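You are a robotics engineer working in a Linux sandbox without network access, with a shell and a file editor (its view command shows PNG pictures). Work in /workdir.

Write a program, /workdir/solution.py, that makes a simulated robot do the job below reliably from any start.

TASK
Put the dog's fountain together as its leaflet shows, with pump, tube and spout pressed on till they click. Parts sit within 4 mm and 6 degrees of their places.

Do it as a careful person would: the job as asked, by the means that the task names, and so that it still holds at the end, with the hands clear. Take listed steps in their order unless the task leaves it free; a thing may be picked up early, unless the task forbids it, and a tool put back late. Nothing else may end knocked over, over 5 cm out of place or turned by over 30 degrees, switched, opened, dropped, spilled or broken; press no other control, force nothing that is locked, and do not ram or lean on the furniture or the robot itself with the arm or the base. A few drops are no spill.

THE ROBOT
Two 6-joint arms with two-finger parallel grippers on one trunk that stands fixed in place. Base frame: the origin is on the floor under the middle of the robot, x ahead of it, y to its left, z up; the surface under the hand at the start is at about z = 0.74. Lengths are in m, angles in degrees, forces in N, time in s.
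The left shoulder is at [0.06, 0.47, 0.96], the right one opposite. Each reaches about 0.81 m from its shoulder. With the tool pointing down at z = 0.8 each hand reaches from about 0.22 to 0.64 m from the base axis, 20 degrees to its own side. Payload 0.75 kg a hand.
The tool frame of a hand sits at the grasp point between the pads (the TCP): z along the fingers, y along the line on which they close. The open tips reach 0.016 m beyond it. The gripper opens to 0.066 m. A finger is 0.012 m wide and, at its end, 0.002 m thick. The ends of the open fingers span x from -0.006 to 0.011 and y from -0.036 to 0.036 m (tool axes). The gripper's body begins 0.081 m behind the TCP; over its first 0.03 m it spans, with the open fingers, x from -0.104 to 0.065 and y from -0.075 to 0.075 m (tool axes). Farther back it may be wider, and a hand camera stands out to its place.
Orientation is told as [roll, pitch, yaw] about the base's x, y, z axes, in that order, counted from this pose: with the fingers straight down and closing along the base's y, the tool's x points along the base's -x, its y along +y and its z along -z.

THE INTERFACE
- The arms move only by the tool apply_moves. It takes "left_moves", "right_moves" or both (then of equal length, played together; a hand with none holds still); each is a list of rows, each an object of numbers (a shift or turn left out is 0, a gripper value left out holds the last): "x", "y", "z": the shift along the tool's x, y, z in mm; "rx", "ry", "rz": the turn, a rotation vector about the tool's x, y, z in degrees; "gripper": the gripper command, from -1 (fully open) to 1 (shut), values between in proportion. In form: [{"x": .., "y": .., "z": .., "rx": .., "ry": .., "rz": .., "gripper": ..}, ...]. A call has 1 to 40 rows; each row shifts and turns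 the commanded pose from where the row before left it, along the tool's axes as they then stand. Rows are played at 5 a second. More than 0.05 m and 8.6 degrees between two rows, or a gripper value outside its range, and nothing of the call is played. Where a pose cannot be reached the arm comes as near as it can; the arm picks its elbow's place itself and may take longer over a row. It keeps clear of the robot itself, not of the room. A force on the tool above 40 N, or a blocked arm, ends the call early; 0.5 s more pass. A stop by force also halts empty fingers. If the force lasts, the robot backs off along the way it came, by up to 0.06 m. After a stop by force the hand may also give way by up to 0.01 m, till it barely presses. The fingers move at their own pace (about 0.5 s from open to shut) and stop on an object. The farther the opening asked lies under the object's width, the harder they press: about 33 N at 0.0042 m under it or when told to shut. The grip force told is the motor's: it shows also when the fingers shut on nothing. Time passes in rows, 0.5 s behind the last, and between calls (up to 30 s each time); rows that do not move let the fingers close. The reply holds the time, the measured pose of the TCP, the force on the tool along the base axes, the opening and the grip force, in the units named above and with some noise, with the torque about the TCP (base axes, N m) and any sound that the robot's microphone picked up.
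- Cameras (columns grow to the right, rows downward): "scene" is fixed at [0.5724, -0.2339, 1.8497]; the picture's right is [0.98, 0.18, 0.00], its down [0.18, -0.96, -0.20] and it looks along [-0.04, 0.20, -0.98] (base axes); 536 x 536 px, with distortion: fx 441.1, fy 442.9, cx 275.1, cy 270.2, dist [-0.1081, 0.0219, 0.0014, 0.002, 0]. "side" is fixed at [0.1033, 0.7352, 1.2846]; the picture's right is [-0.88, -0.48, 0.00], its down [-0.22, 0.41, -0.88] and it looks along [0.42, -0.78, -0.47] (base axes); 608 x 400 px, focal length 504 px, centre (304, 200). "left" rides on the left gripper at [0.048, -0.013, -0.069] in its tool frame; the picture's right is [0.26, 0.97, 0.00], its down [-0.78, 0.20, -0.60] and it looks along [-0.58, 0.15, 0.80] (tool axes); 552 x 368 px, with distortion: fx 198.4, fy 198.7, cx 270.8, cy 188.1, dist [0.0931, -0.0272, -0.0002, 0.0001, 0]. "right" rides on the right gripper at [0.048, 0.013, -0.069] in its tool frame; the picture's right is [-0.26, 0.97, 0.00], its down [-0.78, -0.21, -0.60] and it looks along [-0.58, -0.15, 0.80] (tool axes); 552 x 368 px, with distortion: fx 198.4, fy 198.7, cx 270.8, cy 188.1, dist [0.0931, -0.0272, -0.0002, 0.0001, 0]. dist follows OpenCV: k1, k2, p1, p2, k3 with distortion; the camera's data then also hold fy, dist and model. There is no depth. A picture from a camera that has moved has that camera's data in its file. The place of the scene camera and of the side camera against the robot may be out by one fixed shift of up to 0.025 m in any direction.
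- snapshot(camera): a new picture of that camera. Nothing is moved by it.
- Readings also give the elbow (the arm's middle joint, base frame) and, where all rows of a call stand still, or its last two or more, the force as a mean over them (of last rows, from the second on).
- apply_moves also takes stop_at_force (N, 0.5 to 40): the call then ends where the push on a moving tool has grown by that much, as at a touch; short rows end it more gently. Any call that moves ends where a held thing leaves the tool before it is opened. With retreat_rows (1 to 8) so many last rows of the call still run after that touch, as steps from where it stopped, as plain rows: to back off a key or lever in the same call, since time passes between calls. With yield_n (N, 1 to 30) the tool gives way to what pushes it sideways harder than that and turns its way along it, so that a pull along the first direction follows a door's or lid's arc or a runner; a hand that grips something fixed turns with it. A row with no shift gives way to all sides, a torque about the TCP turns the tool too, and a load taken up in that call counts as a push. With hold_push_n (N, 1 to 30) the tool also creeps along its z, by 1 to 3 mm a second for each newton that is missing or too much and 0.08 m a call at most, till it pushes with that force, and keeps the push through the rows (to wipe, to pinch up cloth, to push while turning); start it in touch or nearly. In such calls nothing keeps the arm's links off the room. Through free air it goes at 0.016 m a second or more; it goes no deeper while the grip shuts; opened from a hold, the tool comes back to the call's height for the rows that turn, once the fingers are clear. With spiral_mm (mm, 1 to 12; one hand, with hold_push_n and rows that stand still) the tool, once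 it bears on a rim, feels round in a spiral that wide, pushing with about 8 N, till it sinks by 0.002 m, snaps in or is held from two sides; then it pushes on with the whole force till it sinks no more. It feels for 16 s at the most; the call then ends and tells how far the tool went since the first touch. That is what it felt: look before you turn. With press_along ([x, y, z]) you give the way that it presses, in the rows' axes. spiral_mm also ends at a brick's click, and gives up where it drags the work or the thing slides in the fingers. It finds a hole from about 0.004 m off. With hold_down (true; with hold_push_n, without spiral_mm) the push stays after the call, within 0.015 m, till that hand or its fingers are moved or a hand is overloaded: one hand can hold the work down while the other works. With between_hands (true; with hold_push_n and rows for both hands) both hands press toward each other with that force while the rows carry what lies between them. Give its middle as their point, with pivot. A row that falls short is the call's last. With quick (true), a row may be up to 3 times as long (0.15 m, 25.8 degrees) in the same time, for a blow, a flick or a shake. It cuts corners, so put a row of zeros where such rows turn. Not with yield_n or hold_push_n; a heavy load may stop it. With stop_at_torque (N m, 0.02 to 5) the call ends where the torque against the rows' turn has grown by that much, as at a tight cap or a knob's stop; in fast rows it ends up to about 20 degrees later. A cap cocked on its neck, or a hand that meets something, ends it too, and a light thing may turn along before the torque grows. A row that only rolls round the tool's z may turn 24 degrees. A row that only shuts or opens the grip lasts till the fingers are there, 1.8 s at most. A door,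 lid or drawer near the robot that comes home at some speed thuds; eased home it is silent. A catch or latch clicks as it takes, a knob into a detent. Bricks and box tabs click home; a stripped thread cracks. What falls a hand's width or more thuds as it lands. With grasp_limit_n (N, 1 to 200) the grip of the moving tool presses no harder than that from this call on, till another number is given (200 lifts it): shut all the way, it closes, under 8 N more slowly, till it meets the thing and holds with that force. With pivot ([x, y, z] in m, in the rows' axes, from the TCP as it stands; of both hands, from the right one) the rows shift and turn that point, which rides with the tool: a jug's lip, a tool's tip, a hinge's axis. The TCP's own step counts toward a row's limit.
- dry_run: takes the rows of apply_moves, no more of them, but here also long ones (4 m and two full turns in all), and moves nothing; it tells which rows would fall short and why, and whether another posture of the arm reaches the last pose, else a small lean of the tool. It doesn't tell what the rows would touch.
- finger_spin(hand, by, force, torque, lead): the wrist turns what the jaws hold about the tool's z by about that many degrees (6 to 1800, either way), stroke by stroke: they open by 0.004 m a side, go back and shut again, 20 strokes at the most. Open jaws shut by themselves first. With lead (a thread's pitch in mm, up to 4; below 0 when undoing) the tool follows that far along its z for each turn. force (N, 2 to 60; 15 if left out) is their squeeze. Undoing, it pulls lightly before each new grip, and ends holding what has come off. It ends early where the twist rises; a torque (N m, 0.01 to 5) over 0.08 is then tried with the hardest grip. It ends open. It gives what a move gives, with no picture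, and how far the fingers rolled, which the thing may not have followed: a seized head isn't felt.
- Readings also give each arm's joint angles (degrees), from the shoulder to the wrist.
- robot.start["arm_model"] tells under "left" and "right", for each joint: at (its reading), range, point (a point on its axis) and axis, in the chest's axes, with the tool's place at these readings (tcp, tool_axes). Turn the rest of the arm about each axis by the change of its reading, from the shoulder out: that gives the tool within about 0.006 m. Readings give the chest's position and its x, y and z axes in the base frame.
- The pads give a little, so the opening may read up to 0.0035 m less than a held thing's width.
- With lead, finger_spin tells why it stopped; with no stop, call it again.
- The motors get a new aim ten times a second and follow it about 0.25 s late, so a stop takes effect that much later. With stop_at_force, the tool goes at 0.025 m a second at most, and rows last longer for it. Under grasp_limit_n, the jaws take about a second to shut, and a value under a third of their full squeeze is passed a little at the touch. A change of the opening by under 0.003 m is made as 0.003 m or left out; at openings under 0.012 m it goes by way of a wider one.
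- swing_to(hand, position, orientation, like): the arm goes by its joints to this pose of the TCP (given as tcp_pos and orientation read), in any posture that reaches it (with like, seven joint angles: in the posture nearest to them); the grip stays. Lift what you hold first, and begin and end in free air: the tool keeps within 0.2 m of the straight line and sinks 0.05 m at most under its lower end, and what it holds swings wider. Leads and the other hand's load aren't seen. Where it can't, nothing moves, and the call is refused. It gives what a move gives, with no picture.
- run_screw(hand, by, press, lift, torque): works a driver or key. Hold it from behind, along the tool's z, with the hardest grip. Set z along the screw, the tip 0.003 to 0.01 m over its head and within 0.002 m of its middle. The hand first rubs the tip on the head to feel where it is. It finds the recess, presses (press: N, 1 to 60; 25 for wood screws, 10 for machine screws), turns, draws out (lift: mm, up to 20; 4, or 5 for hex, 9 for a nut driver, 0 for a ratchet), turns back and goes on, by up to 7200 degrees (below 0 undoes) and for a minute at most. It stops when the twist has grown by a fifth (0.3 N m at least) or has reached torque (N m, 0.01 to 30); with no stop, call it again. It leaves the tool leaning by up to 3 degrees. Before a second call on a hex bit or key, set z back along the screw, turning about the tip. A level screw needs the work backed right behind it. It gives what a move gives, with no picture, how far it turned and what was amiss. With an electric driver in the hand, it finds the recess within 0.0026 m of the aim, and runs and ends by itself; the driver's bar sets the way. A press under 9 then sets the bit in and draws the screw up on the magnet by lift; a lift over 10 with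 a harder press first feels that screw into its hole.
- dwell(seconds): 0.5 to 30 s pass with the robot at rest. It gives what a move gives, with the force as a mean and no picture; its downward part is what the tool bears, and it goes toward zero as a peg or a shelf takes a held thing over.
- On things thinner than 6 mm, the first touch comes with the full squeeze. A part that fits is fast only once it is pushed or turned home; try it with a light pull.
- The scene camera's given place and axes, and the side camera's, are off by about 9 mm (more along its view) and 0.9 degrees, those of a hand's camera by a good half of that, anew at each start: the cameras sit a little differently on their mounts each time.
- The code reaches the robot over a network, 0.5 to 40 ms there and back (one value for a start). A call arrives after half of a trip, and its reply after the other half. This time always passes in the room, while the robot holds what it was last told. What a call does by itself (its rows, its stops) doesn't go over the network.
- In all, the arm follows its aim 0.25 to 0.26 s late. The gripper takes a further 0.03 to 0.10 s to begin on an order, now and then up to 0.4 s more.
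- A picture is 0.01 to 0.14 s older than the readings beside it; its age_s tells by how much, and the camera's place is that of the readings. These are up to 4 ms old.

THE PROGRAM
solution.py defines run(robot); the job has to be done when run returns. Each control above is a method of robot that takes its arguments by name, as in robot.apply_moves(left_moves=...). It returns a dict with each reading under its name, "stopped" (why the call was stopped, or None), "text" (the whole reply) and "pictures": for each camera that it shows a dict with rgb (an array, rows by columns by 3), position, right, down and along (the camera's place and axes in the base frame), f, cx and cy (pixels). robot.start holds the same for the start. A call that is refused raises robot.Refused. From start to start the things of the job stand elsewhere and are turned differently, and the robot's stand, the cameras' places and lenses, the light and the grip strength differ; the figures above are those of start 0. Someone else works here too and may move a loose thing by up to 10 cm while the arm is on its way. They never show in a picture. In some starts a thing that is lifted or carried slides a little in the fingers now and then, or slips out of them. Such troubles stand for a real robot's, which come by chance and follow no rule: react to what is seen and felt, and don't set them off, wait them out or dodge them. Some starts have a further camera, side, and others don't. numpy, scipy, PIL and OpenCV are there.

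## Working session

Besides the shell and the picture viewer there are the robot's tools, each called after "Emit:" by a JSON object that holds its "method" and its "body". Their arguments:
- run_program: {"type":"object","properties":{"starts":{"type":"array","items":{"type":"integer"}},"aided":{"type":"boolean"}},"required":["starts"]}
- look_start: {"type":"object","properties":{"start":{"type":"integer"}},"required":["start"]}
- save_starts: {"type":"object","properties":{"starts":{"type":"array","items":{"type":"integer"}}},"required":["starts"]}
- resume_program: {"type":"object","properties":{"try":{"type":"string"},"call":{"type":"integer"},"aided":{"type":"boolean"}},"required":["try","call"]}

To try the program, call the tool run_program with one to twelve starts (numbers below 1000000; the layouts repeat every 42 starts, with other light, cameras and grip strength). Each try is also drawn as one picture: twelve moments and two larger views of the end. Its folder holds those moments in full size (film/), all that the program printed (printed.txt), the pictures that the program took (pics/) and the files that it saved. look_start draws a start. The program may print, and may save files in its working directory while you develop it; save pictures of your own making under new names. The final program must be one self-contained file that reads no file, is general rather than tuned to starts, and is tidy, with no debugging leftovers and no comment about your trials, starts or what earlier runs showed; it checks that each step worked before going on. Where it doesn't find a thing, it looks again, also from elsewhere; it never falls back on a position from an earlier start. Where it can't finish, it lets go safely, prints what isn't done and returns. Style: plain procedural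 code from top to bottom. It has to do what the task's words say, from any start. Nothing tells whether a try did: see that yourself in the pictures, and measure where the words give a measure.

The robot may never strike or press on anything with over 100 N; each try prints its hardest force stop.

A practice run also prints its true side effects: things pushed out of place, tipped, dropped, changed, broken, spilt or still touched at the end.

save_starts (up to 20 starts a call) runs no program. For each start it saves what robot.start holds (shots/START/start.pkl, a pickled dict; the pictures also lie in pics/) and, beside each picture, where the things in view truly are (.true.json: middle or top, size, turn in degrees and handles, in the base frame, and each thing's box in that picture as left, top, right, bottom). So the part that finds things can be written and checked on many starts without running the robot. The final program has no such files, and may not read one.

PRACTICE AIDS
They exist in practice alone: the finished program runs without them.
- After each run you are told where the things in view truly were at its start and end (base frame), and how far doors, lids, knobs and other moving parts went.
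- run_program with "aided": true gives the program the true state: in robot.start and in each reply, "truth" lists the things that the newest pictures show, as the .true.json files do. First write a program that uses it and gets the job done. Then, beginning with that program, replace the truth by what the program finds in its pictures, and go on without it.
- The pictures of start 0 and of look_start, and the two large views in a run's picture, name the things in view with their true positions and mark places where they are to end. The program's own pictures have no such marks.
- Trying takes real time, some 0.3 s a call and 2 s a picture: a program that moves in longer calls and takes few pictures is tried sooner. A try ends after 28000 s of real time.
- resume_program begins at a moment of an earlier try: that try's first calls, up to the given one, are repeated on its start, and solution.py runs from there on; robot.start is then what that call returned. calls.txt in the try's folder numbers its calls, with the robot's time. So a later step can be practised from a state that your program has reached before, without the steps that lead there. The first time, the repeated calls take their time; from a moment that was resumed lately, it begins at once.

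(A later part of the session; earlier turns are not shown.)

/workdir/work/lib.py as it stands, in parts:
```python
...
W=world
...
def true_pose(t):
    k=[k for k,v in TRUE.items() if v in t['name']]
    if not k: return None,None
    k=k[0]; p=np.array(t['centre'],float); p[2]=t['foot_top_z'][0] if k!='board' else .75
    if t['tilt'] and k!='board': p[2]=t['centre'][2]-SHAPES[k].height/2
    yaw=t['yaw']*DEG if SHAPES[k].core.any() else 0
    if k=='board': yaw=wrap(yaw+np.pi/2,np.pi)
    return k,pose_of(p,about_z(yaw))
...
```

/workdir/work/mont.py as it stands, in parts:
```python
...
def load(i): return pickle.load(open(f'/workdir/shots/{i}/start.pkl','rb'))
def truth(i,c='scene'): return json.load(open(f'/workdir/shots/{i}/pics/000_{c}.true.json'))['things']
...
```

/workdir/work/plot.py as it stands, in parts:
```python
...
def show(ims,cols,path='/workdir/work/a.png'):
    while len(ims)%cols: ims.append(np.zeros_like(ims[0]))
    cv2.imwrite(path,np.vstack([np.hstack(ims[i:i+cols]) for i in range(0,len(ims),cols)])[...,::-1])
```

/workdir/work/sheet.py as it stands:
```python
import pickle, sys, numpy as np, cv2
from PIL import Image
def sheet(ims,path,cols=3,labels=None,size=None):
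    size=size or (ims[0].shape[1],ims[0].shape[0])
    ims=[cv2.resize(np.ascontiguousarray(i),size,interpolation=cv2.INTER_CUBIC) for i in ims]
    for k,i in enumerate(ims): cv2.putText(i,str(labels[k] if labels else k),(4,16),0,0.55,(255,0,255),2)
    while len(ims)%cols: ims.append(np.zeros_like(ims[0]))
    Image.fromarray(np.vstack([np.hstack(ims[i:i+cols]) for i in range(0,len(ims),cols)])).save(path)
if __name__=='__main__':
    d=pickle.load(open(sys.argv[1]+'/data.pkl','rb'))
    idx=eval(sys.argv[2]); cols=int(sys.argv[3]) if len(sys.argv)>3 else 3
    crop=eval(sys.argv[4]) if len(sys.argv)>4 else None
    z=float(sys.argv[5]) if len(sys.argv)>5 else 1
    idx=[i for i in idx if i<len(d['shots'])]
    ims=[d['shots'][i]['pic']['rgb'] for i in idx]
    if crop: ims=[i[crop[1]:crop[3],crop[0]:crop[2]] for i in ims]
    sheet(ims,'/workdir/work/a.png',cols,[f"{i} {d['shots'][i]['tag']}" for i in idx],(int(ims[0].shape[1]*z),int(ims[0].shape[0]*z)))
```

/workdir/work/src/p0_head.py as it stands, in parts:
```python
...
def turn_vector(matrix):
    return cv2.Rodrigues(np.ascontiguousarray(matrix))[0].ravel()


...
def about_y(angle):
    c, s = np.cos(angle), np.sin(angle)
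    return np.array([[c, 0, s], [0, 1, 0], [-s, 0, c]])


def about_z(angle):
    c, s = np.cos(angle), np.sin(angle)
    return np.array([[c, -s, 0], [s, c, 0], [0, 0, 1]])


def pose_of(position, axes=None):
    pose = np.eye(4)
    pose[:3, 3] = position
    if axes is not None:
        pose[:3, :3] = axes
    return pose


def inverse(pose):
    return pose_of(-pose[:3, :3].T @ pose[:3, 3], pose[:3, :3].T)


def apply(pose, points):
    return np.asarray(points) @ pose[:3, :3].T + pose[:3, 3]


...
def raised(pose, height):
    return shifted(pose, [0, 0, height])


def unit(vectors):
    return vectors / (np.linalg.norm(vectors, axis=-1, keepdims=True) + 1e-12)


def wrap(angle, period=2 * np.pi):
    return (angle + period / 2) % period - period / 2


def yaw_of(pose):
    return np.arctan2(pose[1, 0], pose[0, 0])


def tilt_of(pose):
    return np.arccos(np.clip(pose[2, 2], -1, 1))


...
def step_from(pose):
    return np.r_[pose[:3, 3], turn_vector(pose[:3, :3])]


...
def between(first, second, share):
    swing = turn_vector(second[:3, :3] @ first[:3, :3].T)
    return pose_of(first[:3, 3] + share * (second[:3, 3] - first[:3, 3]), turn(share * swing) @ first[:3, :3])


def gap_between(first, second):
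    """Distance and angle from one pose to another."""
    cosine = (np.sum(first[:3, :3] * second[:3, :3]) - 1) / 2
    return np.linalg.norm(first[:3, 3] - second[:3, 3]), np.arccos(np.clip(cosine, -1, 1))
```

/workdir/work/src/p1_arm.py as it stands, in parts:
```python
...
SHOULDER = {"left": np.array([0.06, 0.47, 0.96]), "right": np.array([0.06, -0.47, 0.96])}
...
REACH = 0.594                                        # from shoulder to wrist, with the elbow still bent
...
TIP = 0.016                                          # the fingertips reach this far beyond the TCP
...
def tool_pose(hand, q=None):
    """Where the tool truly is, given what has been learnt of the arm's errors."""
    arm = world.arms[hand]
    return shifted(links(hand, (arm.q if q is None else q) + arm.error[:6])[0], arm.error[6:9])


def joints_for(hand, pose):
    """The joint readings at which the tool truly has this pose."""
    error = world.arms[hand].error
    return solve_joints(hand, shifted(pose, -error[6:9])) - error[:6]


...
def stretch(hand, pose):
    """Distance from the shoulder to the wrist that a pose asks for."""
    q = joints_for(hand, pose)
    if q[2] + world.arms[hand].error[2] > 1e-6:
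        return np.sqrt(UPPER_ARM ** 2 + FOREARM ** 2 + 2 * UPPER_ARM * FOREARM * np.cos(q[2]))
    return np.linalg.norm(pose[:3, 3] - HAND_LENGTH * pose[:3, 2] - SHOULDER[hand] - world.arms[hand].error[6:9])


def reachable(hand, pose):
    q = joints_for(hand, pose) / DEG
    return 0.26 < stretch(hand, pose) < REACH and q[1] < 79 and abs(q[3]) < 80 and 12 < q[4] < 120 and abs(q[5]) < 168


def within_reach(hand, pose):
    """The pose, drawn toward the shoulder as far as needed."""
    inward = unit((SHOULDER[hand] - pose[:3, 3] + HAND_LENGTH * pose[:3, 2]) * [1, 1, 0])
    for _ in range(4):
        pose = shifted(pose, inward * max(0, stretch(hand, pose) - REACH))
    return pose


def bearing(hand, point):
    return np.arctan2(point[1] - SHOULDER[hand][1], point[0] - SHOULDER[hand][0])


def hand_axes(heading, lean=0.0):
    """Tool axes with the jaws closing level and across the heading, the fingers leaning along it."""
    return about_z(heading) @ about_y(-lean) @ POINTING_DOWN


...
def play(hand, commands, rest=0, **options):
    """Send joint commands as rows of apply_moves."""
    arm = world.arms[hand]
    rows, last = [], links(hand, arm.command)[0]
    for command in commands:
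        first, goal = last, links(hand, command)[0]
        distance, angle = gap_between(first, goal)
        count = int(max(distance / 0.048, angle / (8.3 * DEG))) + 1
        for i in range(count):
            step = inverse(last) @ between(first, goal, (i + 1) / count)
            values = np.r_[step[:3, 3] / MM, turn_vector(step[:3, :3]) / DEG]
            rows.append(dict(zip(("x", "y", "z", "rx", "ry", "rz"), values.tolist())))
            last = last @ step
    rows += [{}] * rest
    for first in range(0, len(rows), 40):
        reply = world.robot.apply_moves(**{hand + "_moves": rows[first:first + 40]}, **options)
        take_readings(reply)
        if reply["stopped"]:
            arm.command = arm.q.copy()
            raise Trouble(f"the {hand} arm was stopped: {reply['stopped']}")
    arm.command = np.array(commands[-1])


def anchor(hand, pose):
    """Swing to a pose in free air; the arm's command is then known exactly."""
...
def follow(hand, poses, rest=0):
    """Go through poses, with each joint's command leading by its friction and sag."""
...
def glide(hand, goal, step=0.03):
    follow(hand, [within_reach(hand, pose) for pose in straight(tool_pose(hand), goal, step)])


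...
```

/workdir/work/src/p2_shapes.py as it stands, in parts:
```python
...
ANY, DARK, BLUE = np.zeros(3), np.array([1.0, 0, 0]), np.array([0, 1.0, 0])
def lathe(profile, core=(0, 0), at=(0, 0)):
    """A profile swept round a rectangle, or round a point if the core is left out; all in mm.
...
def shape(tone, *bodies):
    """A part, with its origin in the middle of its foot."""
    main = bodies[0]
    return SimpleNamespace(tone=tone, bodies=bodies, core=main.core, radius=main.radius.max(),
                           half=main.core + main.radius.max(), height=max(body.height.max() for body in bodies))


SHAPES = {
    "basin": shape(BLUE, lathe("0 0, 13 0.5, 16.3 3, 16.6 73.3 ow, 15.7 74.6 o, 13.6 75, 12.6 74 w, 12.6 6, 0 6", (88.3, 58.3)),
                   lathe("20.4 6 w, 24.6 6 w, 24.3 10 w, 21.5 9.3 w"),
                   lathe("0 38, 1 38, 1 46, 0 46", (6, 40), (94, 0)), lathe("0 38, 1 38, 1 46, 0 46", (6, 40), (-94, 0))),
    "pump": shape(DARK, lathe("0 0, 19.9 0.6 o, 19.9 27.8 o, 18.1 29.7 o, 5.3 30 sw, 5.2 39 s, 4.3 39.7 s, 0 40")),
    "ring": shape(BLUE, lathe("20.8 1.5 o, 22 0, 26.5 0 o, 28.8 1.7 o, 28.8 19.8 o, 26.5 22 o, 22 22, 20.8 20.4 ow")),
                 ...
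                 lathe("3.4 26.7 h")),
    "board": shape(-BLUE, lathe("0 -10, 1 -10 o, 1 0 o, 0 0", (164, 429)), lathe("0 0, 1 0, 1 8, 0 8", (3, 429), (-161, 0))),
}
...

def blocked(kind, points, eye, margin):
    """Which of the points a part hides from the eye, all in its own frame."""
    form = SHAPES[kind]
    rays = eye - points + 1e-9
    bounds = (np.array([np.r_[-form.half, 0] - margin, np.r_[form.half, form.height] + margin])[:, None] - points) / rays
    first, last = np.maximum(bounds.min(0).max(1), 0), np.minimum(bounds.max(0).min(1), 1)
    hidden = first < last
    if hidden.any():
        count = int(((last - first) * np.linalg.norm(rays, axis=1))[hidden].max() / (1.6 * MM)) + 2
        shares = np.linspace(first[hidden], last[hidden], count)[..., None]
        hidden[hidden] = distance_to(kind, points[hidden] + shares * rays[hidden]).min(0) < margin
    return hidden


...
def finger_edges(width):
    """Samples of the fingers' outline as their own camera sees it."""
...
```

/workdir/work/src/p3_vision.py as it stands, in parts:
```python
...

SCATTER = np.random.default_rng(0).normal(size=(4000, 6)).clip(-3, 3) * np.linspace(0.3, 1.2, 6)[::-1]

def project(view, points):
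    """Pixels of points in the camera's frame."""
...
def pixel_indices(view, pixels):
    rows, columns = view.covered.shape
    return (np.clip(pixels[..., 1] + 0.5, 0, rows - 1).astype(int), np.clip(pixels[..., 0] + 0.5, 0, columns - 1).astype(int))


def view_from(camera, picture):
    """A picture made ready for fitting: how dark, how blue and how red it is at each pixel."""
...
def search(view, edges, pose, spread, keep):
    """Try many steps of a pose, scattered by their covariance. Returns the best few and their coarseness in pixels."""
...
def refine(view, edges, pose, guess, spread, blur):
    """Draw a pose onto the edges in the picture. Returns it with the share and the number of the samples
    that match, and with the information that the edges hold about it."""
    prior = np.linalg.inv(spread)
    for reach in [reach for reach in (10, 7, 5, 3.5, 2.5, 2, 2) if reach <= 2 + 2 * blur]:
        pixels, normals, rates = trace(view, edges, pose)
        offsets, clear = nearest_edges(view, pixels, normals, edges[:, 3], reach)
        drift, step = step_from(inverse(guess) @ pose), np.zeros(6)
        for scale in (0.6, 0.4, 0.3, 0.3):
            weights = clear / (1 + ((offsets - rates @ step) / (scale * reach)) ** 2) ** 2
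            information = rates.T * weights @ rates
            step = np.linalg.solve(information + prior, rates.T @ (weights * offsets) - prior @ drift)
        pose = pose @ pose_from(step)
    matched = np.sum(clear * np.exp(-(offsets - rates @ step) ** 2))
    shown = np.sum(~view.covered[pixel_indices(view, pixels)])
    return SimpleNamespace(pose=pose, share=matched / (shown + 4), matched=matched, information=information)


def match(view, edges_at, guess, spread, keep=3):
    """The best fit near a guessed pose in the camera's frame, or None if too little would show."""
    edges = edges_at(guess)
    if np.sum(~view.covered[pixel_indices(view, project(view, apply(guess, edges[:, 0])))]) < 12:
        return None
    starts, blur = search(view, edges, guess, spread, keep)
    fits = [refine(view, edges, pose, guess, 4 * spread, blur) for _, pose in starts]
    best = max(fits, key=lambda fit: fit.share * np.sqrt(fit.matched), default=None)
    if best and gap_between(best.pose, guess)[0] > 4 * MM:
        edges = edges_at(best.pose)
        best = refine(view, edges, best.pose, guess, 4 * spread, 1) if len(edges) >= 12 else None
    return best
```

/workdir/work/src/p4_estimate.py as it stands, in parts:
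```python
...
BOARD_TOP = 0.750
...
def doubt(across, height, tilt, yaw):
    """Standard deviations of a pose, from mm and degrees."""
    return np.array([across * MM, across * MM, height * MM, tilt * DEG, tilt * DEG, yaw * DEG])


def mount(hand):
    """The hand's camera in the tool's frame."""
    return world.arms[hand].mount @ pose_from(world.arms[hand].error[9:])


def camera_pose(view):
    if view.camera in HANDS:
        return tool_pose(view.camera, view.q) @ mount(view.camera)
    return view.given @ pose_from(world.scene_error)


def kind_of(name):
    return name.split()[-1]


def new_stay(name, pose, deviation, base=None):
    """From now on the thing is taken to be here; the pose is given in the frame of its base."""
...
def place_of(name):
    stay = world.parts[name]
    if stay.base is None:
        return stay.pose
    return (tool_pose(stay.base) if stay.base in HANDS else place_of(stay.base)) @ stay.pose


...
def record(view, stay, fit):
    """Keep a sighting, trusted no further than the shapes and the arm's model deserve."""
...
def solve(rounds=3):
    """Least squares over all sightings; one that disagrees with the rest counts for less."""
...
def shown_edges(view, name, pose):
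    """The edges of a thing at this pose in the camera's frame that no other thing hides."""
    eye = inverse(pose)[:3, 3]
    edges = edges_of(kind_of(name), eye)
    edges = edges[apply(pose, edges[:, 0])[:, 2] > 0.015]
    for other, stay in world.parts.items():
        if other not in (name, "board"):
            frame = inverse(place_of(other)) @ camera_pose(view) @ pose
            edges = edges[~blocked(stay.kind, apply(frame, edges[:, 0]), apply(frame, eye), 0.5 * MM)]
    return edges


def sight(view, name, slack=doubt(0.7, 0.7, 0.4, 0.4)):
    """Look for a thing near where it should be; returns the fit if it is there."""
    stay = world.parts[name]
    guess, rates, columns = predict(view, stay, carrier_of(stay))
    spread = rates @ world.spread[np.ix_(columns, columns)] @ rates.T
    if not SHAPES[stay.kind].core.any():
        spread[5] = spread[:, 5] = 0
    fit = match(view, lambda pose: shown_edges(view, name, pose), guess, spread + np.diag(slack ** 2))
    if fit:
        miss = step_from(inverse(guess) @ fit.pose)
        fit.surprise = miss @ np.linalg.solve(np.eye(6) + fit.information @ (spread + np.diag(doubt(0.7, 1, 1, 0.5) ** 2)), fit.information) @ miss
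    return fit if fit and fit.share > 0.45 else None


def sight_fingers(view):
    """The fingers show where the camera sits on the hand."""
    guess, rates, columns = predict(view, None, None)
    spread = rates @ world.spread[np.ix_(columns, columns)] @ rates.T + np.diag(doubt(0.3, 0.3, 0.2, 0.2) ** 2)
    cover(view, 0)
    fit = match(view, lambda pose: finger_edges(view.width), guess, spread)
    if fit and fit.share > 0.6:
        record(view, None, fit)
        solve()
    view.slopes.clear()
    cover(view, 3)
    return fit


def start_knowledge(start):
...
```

View /workdir/work/a.png

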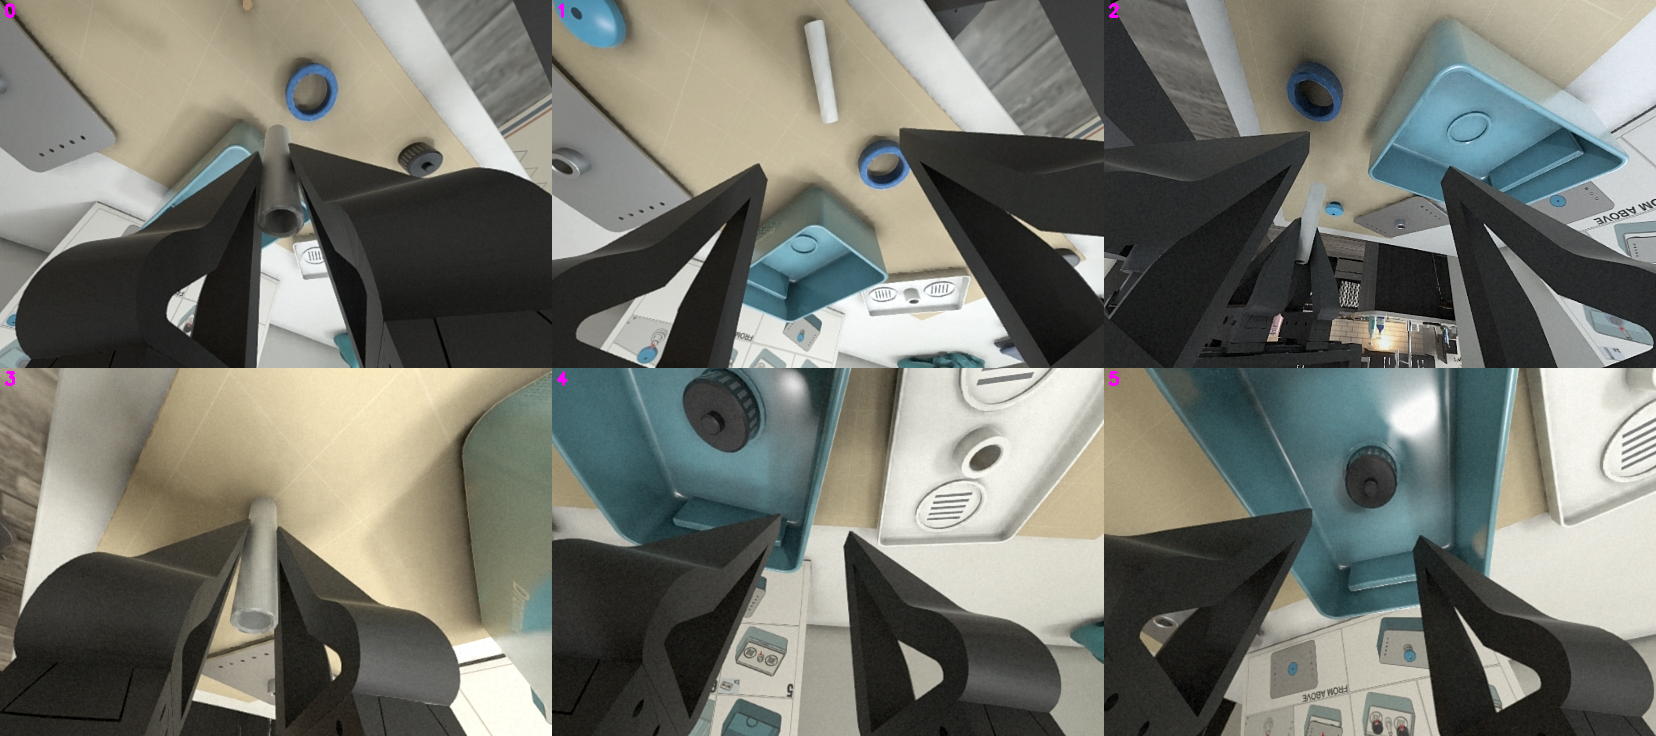

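```bash
cd /workdir/work
python3 - <<'EOF'
f='src/p2_shapes.py'; s=open(f).read()
s=s.replace('''(164, 429)), lathe("0 0, 1 0, 1 8, 0 8", (3, 429), (-161, 0))),''','''(164, 429))),
    "peg": shape(ANY, lathe("0 0, 5.5 0, 5.5 8, 0 8")),''')
s=s.replace('''radius=main.radius.max(),
                           half=''','''radius=main.radius.max(), round=not main.core.any(),
                           hull=np.concatenate(main.bases + main.radius.max() * main.outward + np.array([[[0, 0, 0]], [[0, 0, main.height.max()]]])),
                           half=''')
s=s.replace('''def blocked(''','''def beyond_footprint(kind, pose, points):
    """How far points lie outside of an upright part, seen from above."""
    form = SHAPES[kind]
    over = np.abs((points[..., :2] - pose[:2, 3]) @ about_z(yaw_of(pose))[:2, :2]) - form.core
    return np.linalg.norm(np.maximum(over, 0), axis=-1) + np.minimum(over.max(-1), 0) - form.radius


def blocked(''')
open(f,'w').write(s)
f='src/p3_vision.py'; s=open(f).read()
a=s.index('def match(')
s=s[:a]+'''def match(view, edges_at, guesses, spread, keep=3):
    """The best fit near any of the guessed poses in the camera's frame, or None if too little would show."""
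    starts, fits = [], []
    for guess in guesses:
        edges = edges_at(guess)
        if np.sum(~view.covered[pixel_indices(view, project(view, apply(guess, edges[:, 0])))]) >= 12:
            found, blur = search(view, edges, guess, spread, 3)
            starts += [(score, pose, guess, edges, blur) for score, pose in found]
    for _, pose, guess, edges, blur in sorted(starts, key=lambda start: -start[0])[:keep]:
        fit = refine(view, edges, pose, guess, 4 * spread, blur)
        if gap_between(fit.pose, guess)[0] > 4 * MM and len(edges := edges_at(fit.pose)) >= 12:
            fit = refine(view, edges, fit.pose, guess, 4 * spread, 1)
        fits.append(fit)
    return max(fits, key=lambda fit: fit.share * fit.matched ** 0.3, default=None)
'''
s=s.replace(" * np.linspace(0.3, 1.2, 6)[::-1]"," * 1.2")
s=s.replace("return SimpleNamespace(pose=pose, share","return SimpleNamespace(pose=pose, guess=guess, share")
open(f,'w').write(s)
f='src/p4_estimate.py'; s=open(f).read()
s=s.replace("pose), guess, spread + np","pose), [guess], spread + np").replace("finger_edges(view.width), guess,","finger_edges(view.width), [guess],").replace("if not SHAPES[stay.kind].core.any():","if SHAPES[stay.kind].round:").replace('if other not in (name, "board"):','if other not in (name, "board", "peg"):')
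open(f,'w').write(s)
EOF
cat > src/p5_find.py <<'EOF'
# ---------------------------------------------------------------- finding things

PARTS = ("basin", "tray", "plate", "first filter", "second filter", "pump", "ring", "cap", "tube")
GROUND = np.stack(np.meshgrid(np.arange(0.17, 0.72, 0.002), np.arange(-0.76, 0.66, 0.002), indexing="ij"), axis=-1)
# What stands out from above: its tone, its radius and its height.
SPOTS = {"basin": [(BLUE, 0.07, 0.05)], "tray": [(DARK, 0.009, 0.02)], "plate": [(DARK, 0.009, 0.02)],
         "filter": [(DARK, 0.026, 0.012)], "pump": [(DARK, 0.02, 0.02)], "ring": [(BLUE, 0.03, 0.015)],
         "cap": [(BLUE, 0.02, 0.018)], "tube": [(DARK, 0.005, 0.075), (BLUE, 0.01, 0.05)]}
# How a round part lies when it has fallen over: its tilt and the height of its middle.
FALLEN = {"tube": (90 * DEG, 0.008), "pump": (90 * DEG, 0.02), "cap": (53 * DEG, 0.018), "ring": (90 * DEG, 0.029)}


def top_view(view, height):
    """The tones as seen from straight above at this height, and where the picture has any."""
    points = apply(inverse(camera_pose(view)), np.dstack([GROUND, np.full(GROUND.shape[:2], BOARD_TOP + height)]))
    pixels = project(view, points)
    shown = ~view.covered[pixel_indices(view, pixels)] & (np.linalg.norm(points[..., :2], axis=-1) < 1.5 * points[..., 2])
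    return cv2.remap(view.tones, pixels.astype(np.float32), None, cv2.INTER_LINEAR, borderMode=cv2.BORDER_REPLICATE), shown


def find_board(view):
    tones, shown = top_view(view, 0)
    bright = shown & (tones[..., 0] < 0.55 * np.percentile(tones[shown][:, 0], 20))
    yellow = np.clip(128 + 200 * tones[..., 1] / np.minimum(tones[..., 0], -1), 108, 255).astype(np.uint8)
    limit = cv2.threshold(yellow[bright], 0, 255, cv2.THRESH_OTSU)[0]
    beige = cv2.morphologyEx((bright & (yellow > limit)).astype(np.uint8), cv2.MORPH_OPEN, np.ones((5, 5), np.uint8))
    cover_of_board = cv2.boxFilter(beige.astype(np.float32), -1, (430, 165), borderType=cv2.BORDER_CONSTANT)
    middle = GROUND[np.unravel_index(np.argmax(cover_of_board), beige.shape)]
    guesses = [pose_of([middle[0], middle[1] + y, BOARD_TOP], about_z(yaw * DEG)) for y in (-0.04, 0, 0.04) for yaw in (-4, 0, 4)]
    return settle_on(view, "board", guesses, doubt(15, 1, 0.1, 2), 0.2)


def resting(kind, pose):
    """What to expect of a loose part that is seen at this pose: its pose and the doubt about it."""
    if kind == "board" or tilt_of(pose) < 25 * DEG and beyond_footprint("board", place_of("board"), pose[:3, 3]) < -8 * MM:
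        return pose_of([pose[0, 3], pose[1, 3], BOARD_TOP], about_z(yaw_of(pose))), doubt(6, 0.3, 0.2, 3)
    return pose, doubt(7, 7, 10, 3)


def settle_on(view, name, guesses, deviation, least):
    """Take the best fit near the guesses for the thing's place, if enough of its edges match."""
    camera = camera_pose(view)
    fit = match(view, lambda pose: shown_edges(view, name, pose), [inverse(camera) @ guess for guess in guesses],
                np.diag(deviation ** 2), keep=8)
    if fit is None or fit.share < least:
        return None
    record(view, new_stay(name, *resting(kind_of(name), camera @ fit.pose)), fit)
    solve()
    return fit


def spots(view, name):
    """Places where something stands out as this part would, and where no other part is."""
    free = beyond_footprint("board", place_of("board"), GROUND) < 0.09
    for other, stay in world.parts.items():
        if other not in (name, "board", "peg") and stay.base is None and tilt_of(stay.pose) < 30 * DEG:
            free &= beyond_footprint(stay.kind, stay.pose, GROUND) > 4 * MM
    for tone, radius, height in SPOTS[kind_of(name)]:
        tones, shown = top_view(view, height)
        channel = tones @ tone.astype(np.float32)
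        contrast = cv2.GaussianBlur(channel, (0, 0), radius / 0.004) - cv2.GaussianBlur(channel, (0, 0), radius / 0.002)
        peaks = free & shown & (contrast >= cv2.dilate(contrast, np.ones((int(radius / 0.002) + 5,) * 2, np.uint8)))
        yield from GROUND[peaks][np.argsort(-contrast[peaks])[:2 if name == "basin" else 8]]


def find(view, name):
    """Search the whole picture for a part: upright first, then fallen over."""
    kind = kind_of(name)
    form, places = SHAPES[kind], list(spots(view, name))
    yaws = [0] if form.round else np.arange(0, 180, 12) * DEG
    guesses = [pose_of([x, y, BOARD_TOP], about_z(yaw)) for x, y in places for yaw in yaws]
    fit = settle_on(view, name, guesses, doubt(9 if kind == "basin" else 4, 1.5, 0.5, 0.01 if form.round else 4), 0.45)
    if fit is None and kind in FALLEN:
        tilt, height = FALLEN[kind]
        guesses = [pose_of([x, y, BOARD_TOP + height], about_z(yaw * DEG) @ about_y(tilt)) @ pose_of([0, 0, -form.height / 2])
                   for x, y in places for yaw in range(0, 360, 20)]
        fit = settle_on(view, name, guesses, doubt(5, 8, 5, 0.01), 0.5)
    return fit
EOF
cat > tfind.py <<'EOF'
from lib import *
from mont import load,truth
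import collections
shares=collections.defaultdict(list)
for n in eval(sys.argv[1]):
    s=load(n); start_knowledge(s); t0=time.time(); v=view_from('scene',s['pictures']['scene']); T=[true_pose(t) for t in truth(n)]
    f=find_board(v); res={'board':f}
    for name in PARTS: res[name]=find(v,name) if f else None
    off=np.median([place_of(nm)[:2,3]-[P for k,P in T if k==nm][0][:2,3] for nm in res if res[nm] and nm in [k for k,_ in T]],axis=0)
    txt=''
    for nm,f in res.items():
        C=[P for k,P in T if k==kind_of(nm)]
        if not f: txt+=f' {nm[:4]}:'+('MISS' if C else '-'); continue
        e=min([np.linalg.norm(place_of(nm)[:2,3]-off-P[:2,3]) for P in C] or [9])*1000
        y=abs(wrap(yaw_of(place_of(nm))-yaw_of(C[0]),np.pi))/DEG if C and not SHAPES[kind_of(nm)].round else 0
        if e>9 or y>3: txt+=f' {nm[:4]}:BAD({f.share:.2f},{e:.0f},{y:.0f},t{tilt_of(place_of(nm))/DEG:.0f})'
        else: shares[kind_of(nm)].append(round(f.share,2))
    print(n,f'{time.time()-t0:.0f}s',txt)
for k,v in shares.items(): print(k,len(v),sorted(v)[:7],np.median(v))
EOF
python3 tfind.py "range(30)"
```

```text
0 7s  basi:MISS tube:BAD(0.74,276,0,t91)
1 5s  plat:MISS pump:BAD(0.76,296,0,t0) tube:BAD(0.49,555,0,t0)
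2 6s  boar:BAD(0.39,9,1,t0) basi:MISS tray:BAD(0.77,19,3,t0) plat:BAD(0.80,10,2,t0) firs:BAD(0.64,11,0,t0) seco:BAD(0.61,16,0,t0) pump:MISS tube:BAD(0.75,181,0,t0)
3 4s  basi:MISS firs:BAD(0.67,12,0,t0) pump:BAD(0.75,12,0,t0) tube:BAD(0.59,211,0,t0)
4 7s  ring:BAD(0.56,302,0,t89)
5 6s  boar:BAD(0.49,18,0,t0) basi:MISS plat:BAD(0.83,12,0,t0) ring:BAD(0.51,211,0,t91) cap:MISS tube:BAD(0.47,39,0,t0)
6 4s 
7 4s 
8 4s  basi:MISS tube:BAD(0.75,83,0,t0)
9 5s  basi:MISS
10 6s  basi:MISS plat:BAD(0.77,11,0,t0) cap:BAD(0.80,11,0,t0) tube:BAD(0.61,215,0,t0)
11 5s  tray:MISS plat:MISS pump:BAD(0.47,172,0,t0)
12 11s  seco:MISS pump:MISS tube:BAD(0.51,400,0,t91)
13 4s  basi:MISS tray:BAD(0.72,10,1,t0) seco:BAD(0.64,10,0,t0) tube:BAD(0.53,378,0,t1)
14 7s  plat:MISS pump:BAD(0.65,301,0,t92)
15 4s  plat:MISS pump:BAD(0.48,181,0,t0)
16 8s  basi:MISS plat:MISS pump:BAD(0.53,95,0,t0) ring:MISS
17 6s  basi:MISS seco:BAD(0.48,128,0,t0) pump:BAD(0.54,316,0,t89)
18 8s  basi:MISS pump:BAD(0.52,238,0,t95) ring:BAD(0.59,201,0,t85) tube:BAD(0.60,227,0,t0)
19 4s  plat:MISS seco:MISS tube:BAD(0.49,541,0,t0)
20 7s  ring:MISS tube:BAD(0.57,89,0,t90)
21 4s  boar:BAD(0.36,22,0,t0) basi:MISS plat:MISS pump:BAD(0.51,143,0,t0) cap:BAD(0.89,11,0,t0) tube:BAD(0.59,270,0,t0)
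22 5s  seco:BAD(0.65,10,0,t0) cap:BAD(0.51,379,0,t0)
23 5s  basi:MISS seco:MISS
24 4s 
25 5s  basi:MISS pump:BAD(0.52,386,0,t0)
26 6s  basi:MISS seco:BAD(0.50,84,0,t0) pump:BAD(0.58,272,0,t91)
27 4s  boar:BAD(0.46,13,1,t0) basi:BAD(0.50,40,89,t0) tray:BAD(0.68,10,0,t0) plat:BAD(0.48,11,0,t0) firs:BAD(0.70,14,0,t0) pump:BAD(0.76,14,0,t0) tube:BAD(0.67,294,0,t0)
28 5s  seco:MISS pump:BAD(0.52,180,0,t0) tube:BAD(0.57,450,0,t0)
29 6s  basi:MISS seco:BAD(0.49,94,0,t0) pump:BAD(0.57,248,0,t96)
board 26 [np.float64(0.36), np.float64(0.37), np.float64(0.39), np.float64(0.4), np.float64(0.41), np.float64(0.41), np.float64(0.42)] 0.515
tray 26 [np.float64(0.49), np.float64(0.5), np.float64(0.57), np.float64(0.59), np.float64(0.63), np.float64(0.64), np.float64(0.64)] 0.755
plate 19 [np.float64(0.76), np.float64(0.77), np.float64(0.77), np.float64(0.84), np.float64(0.84), np.float64(0.85), np.float64(0.86)] 0.87
filter 47 [np.float64(0.51), np.float64(0.59), np.float64(0.6), np.float64(0.6), np.float64(0.62), np.float64(0.63), np.float64(0.63)] 0.67
pump 14 [np.float64(0.56), np.float64(0.62), np.float64(0.64), np.float64(0.64), np.float64(0.65), np.float64(0.66), np.float64(0.7)] 0.705
ring 25 [np.float64(0.53), np.float64(0.59), np.float64(0.76), np.float64(0.79), np.float64(0.81), np.float64(0.81), np.float64(0.81)] 0.88
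cap 26 [np.float64(0.6), np.float64(0.66), np.float64(0.77), np.float64(0.77), np.float64(0.79), np.float64(0.82), np.float64(0.84)] 0.88
basin 13 [np.float64(0.5), np.float64(0.59), np.float64(0.66), np.float64(0.67), np.float64(0.68), np.float64(0.69), np.float64(0.71)] 0.71
tube 15 [np.float64(0.52), np.float64(0.55), np.float64(0.56), np.float64(0.63), np.float64(0.65), np.float64(0.66), np.float64(0.68)] 0.68
```

```bash
cd /workdir/work; python3 - <<'EOF'
f='src/p1_arm.py'; s=open(f).read()
s=s.replace('''            step = inverse(last) @ between(first, goal, (i + 1) / count)
            values = np.r_[step[:3, 3] / MM, turn_vector(step[:3, :3]) / DEG]
            rows.append(dict(zip(("x", "y", "z", "rx", "ry", "rz"), values.tolist())))
            last = last @ step
''','''            following = between(first, goal, (i + 1) / count)
            values = step_from(inverse(last) @ following) / np.repeat([MM, DEG], 3)
            rows.append(dict(zip(("x", "y", "z", "rx", "ry", "rz"), values.tolist())))
            last = following
''')
s=s.replace("return 0.26 < stretch(hand, pose) < REACH and q[1] < 79 and abs(q[3]) < 80 and 12 < q[4] < 120 and abs(q[5]) < 168",
            "return 0.24 < stretch(hand, pose) < REACH and q[1] < 78 and abs(q[3]) < 80 and 14 < q[4] < 120 and abs(q[5]) < 160")
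open(f,'w').write(s)
EOF
cat > src/p6_travel.py <<'EOF'
# ---------------------------------------------------------------- getting about

def held_by(hand):
    return next((name for name, stay in world.parts.items() if stay.base == hand), None)


def corners_of(name):
    return apply(place_of(name), SHAPES[kind_of(name)].hull)


def safe_height(hand):
    """The height of the TCP from which hand and load pass over everything."""
    load = held_by(hand)
    top = max([BOARD_TOP + SHAPES["tube"].height] + [corners_of(name)[:, 2].max() for name in world.parts if name != load])
    hang = tool_pose(hand)[2, 3] - corners_of(load)[:, 2].min() if load else 0
    return top + max(hang, TIP) + 0.03


def rise(hand):
    now = tool_pose(hand)
    if now[2, 3] < safe_height(hand) - 8 * MM:
        glide(hand, raised(now, safe_height(hand) - now[2, 3]), 0.02)


def travel(hand, goal):
    """Up, across with the joints turning evenly, and down to the goal."""
    rise(hand)
    first, last = tool_pose(hand), within_reach(hand, raised(goal, max(0, safe_height(hand) - goal[2, 3])))
    start, end = world.arms[hand].q, joints_for(hand, last)
    count = int(max(gap_between(first, last)[0] / 0.035, np.abs(end - start).max() / (6 * DEG))) + 1
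    poses = []
    for share in np.arange(1, count + 1) / count:
        pose = tool_pose(hand, start + share * (end - start))
        poses.append(within_reach(hand, raised(pose, first[2, 3] + share * (last[2, 3] - first[2, 3]) - pose[2, 3])))
    follow(hand, poses)
    if last[2, 3] > goal[2, 3]:
        glide(hand, goal, 0.02)


def park(hand):
    """Out of the way of the other arm and of the scene camera."""
    heading = np.sign(SHOULDER[hand][1]) * 25 * DEG
    pose = pose_of(SHOULDER[hand] + about_z(heading) @ [0.25, 0, 0.02], hand_axes(heading))
    if gap_between(tool_pose(hand), pose)[0] > 0.06:
        travel(hand, pose)


def take_turn(hand):
    park(HANDS[1 - HANDS.index(hand)])


def viewpoint(hand, point, spin, lean, distance=0.24):
    """A pose from which the hand's camera sees a point clear of the fingers."""
    axes = hand_axes(bearing(hand, point) + spin * DEG, lean * DEG)
    pose = pose_of(point - axes @ (distance * unit(np.array([-0.22, 0, 1])) + mount(hand)[:3, 3]), axes)
    return within_reach(hand, raised(pose, max(0, safe_height(hand) + 0.01 - pose[2, 3])))


def distance_from(hand, point):
    return np.linalg.norm(np.asarray(point)[..., :2] - SHOULDER[hand][:2], axis=-1)
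EOF
cat > ../solution.py <<'EOF'
import sys; sys.path.insert(0,'/workdir/work')
from lib import *
def run(robot):
    W.robot=robot; start_knowledge(robot.start); shots=[]; t0=time.time()
    def snap(c,tag):
        o=robot.snapshot(camera=c); shots.append(dict(cam=c,tag=tag,pic=o['pictures'][c],truth=o['truth'],q={h:W.arms[h].q.copy() for h in HANDS},w={h:W.arms[h].width for h in HANDS})); return o['truth']
    for h in HANDS: anchor(h,raised(tool_pose(h),0.01))
    for h in HANDS: park(h)
    T={k:P for k,P in map(true_pose,snap('scene','park')) if k}
    for h in HANDS:
        big=min(('tray','plate'),key=lambda k:distance_from(h,T[k][:3,3]))
        for k,spin,lean in ((big,0,15),(big,70,0),(big,-45,30),('basin',0,30),('tube',-20,10)):
            p=T[k][:3,3] if k in T else T['board'][:3,3]
            travel(h,viewpoint(h,p,spin,lean)); snap(h,k)
        park(h)
    pickle.dump(shots,open('data.pkl','wb')); print(time.time()-t0)
EOF
```

```text
(no output)
```

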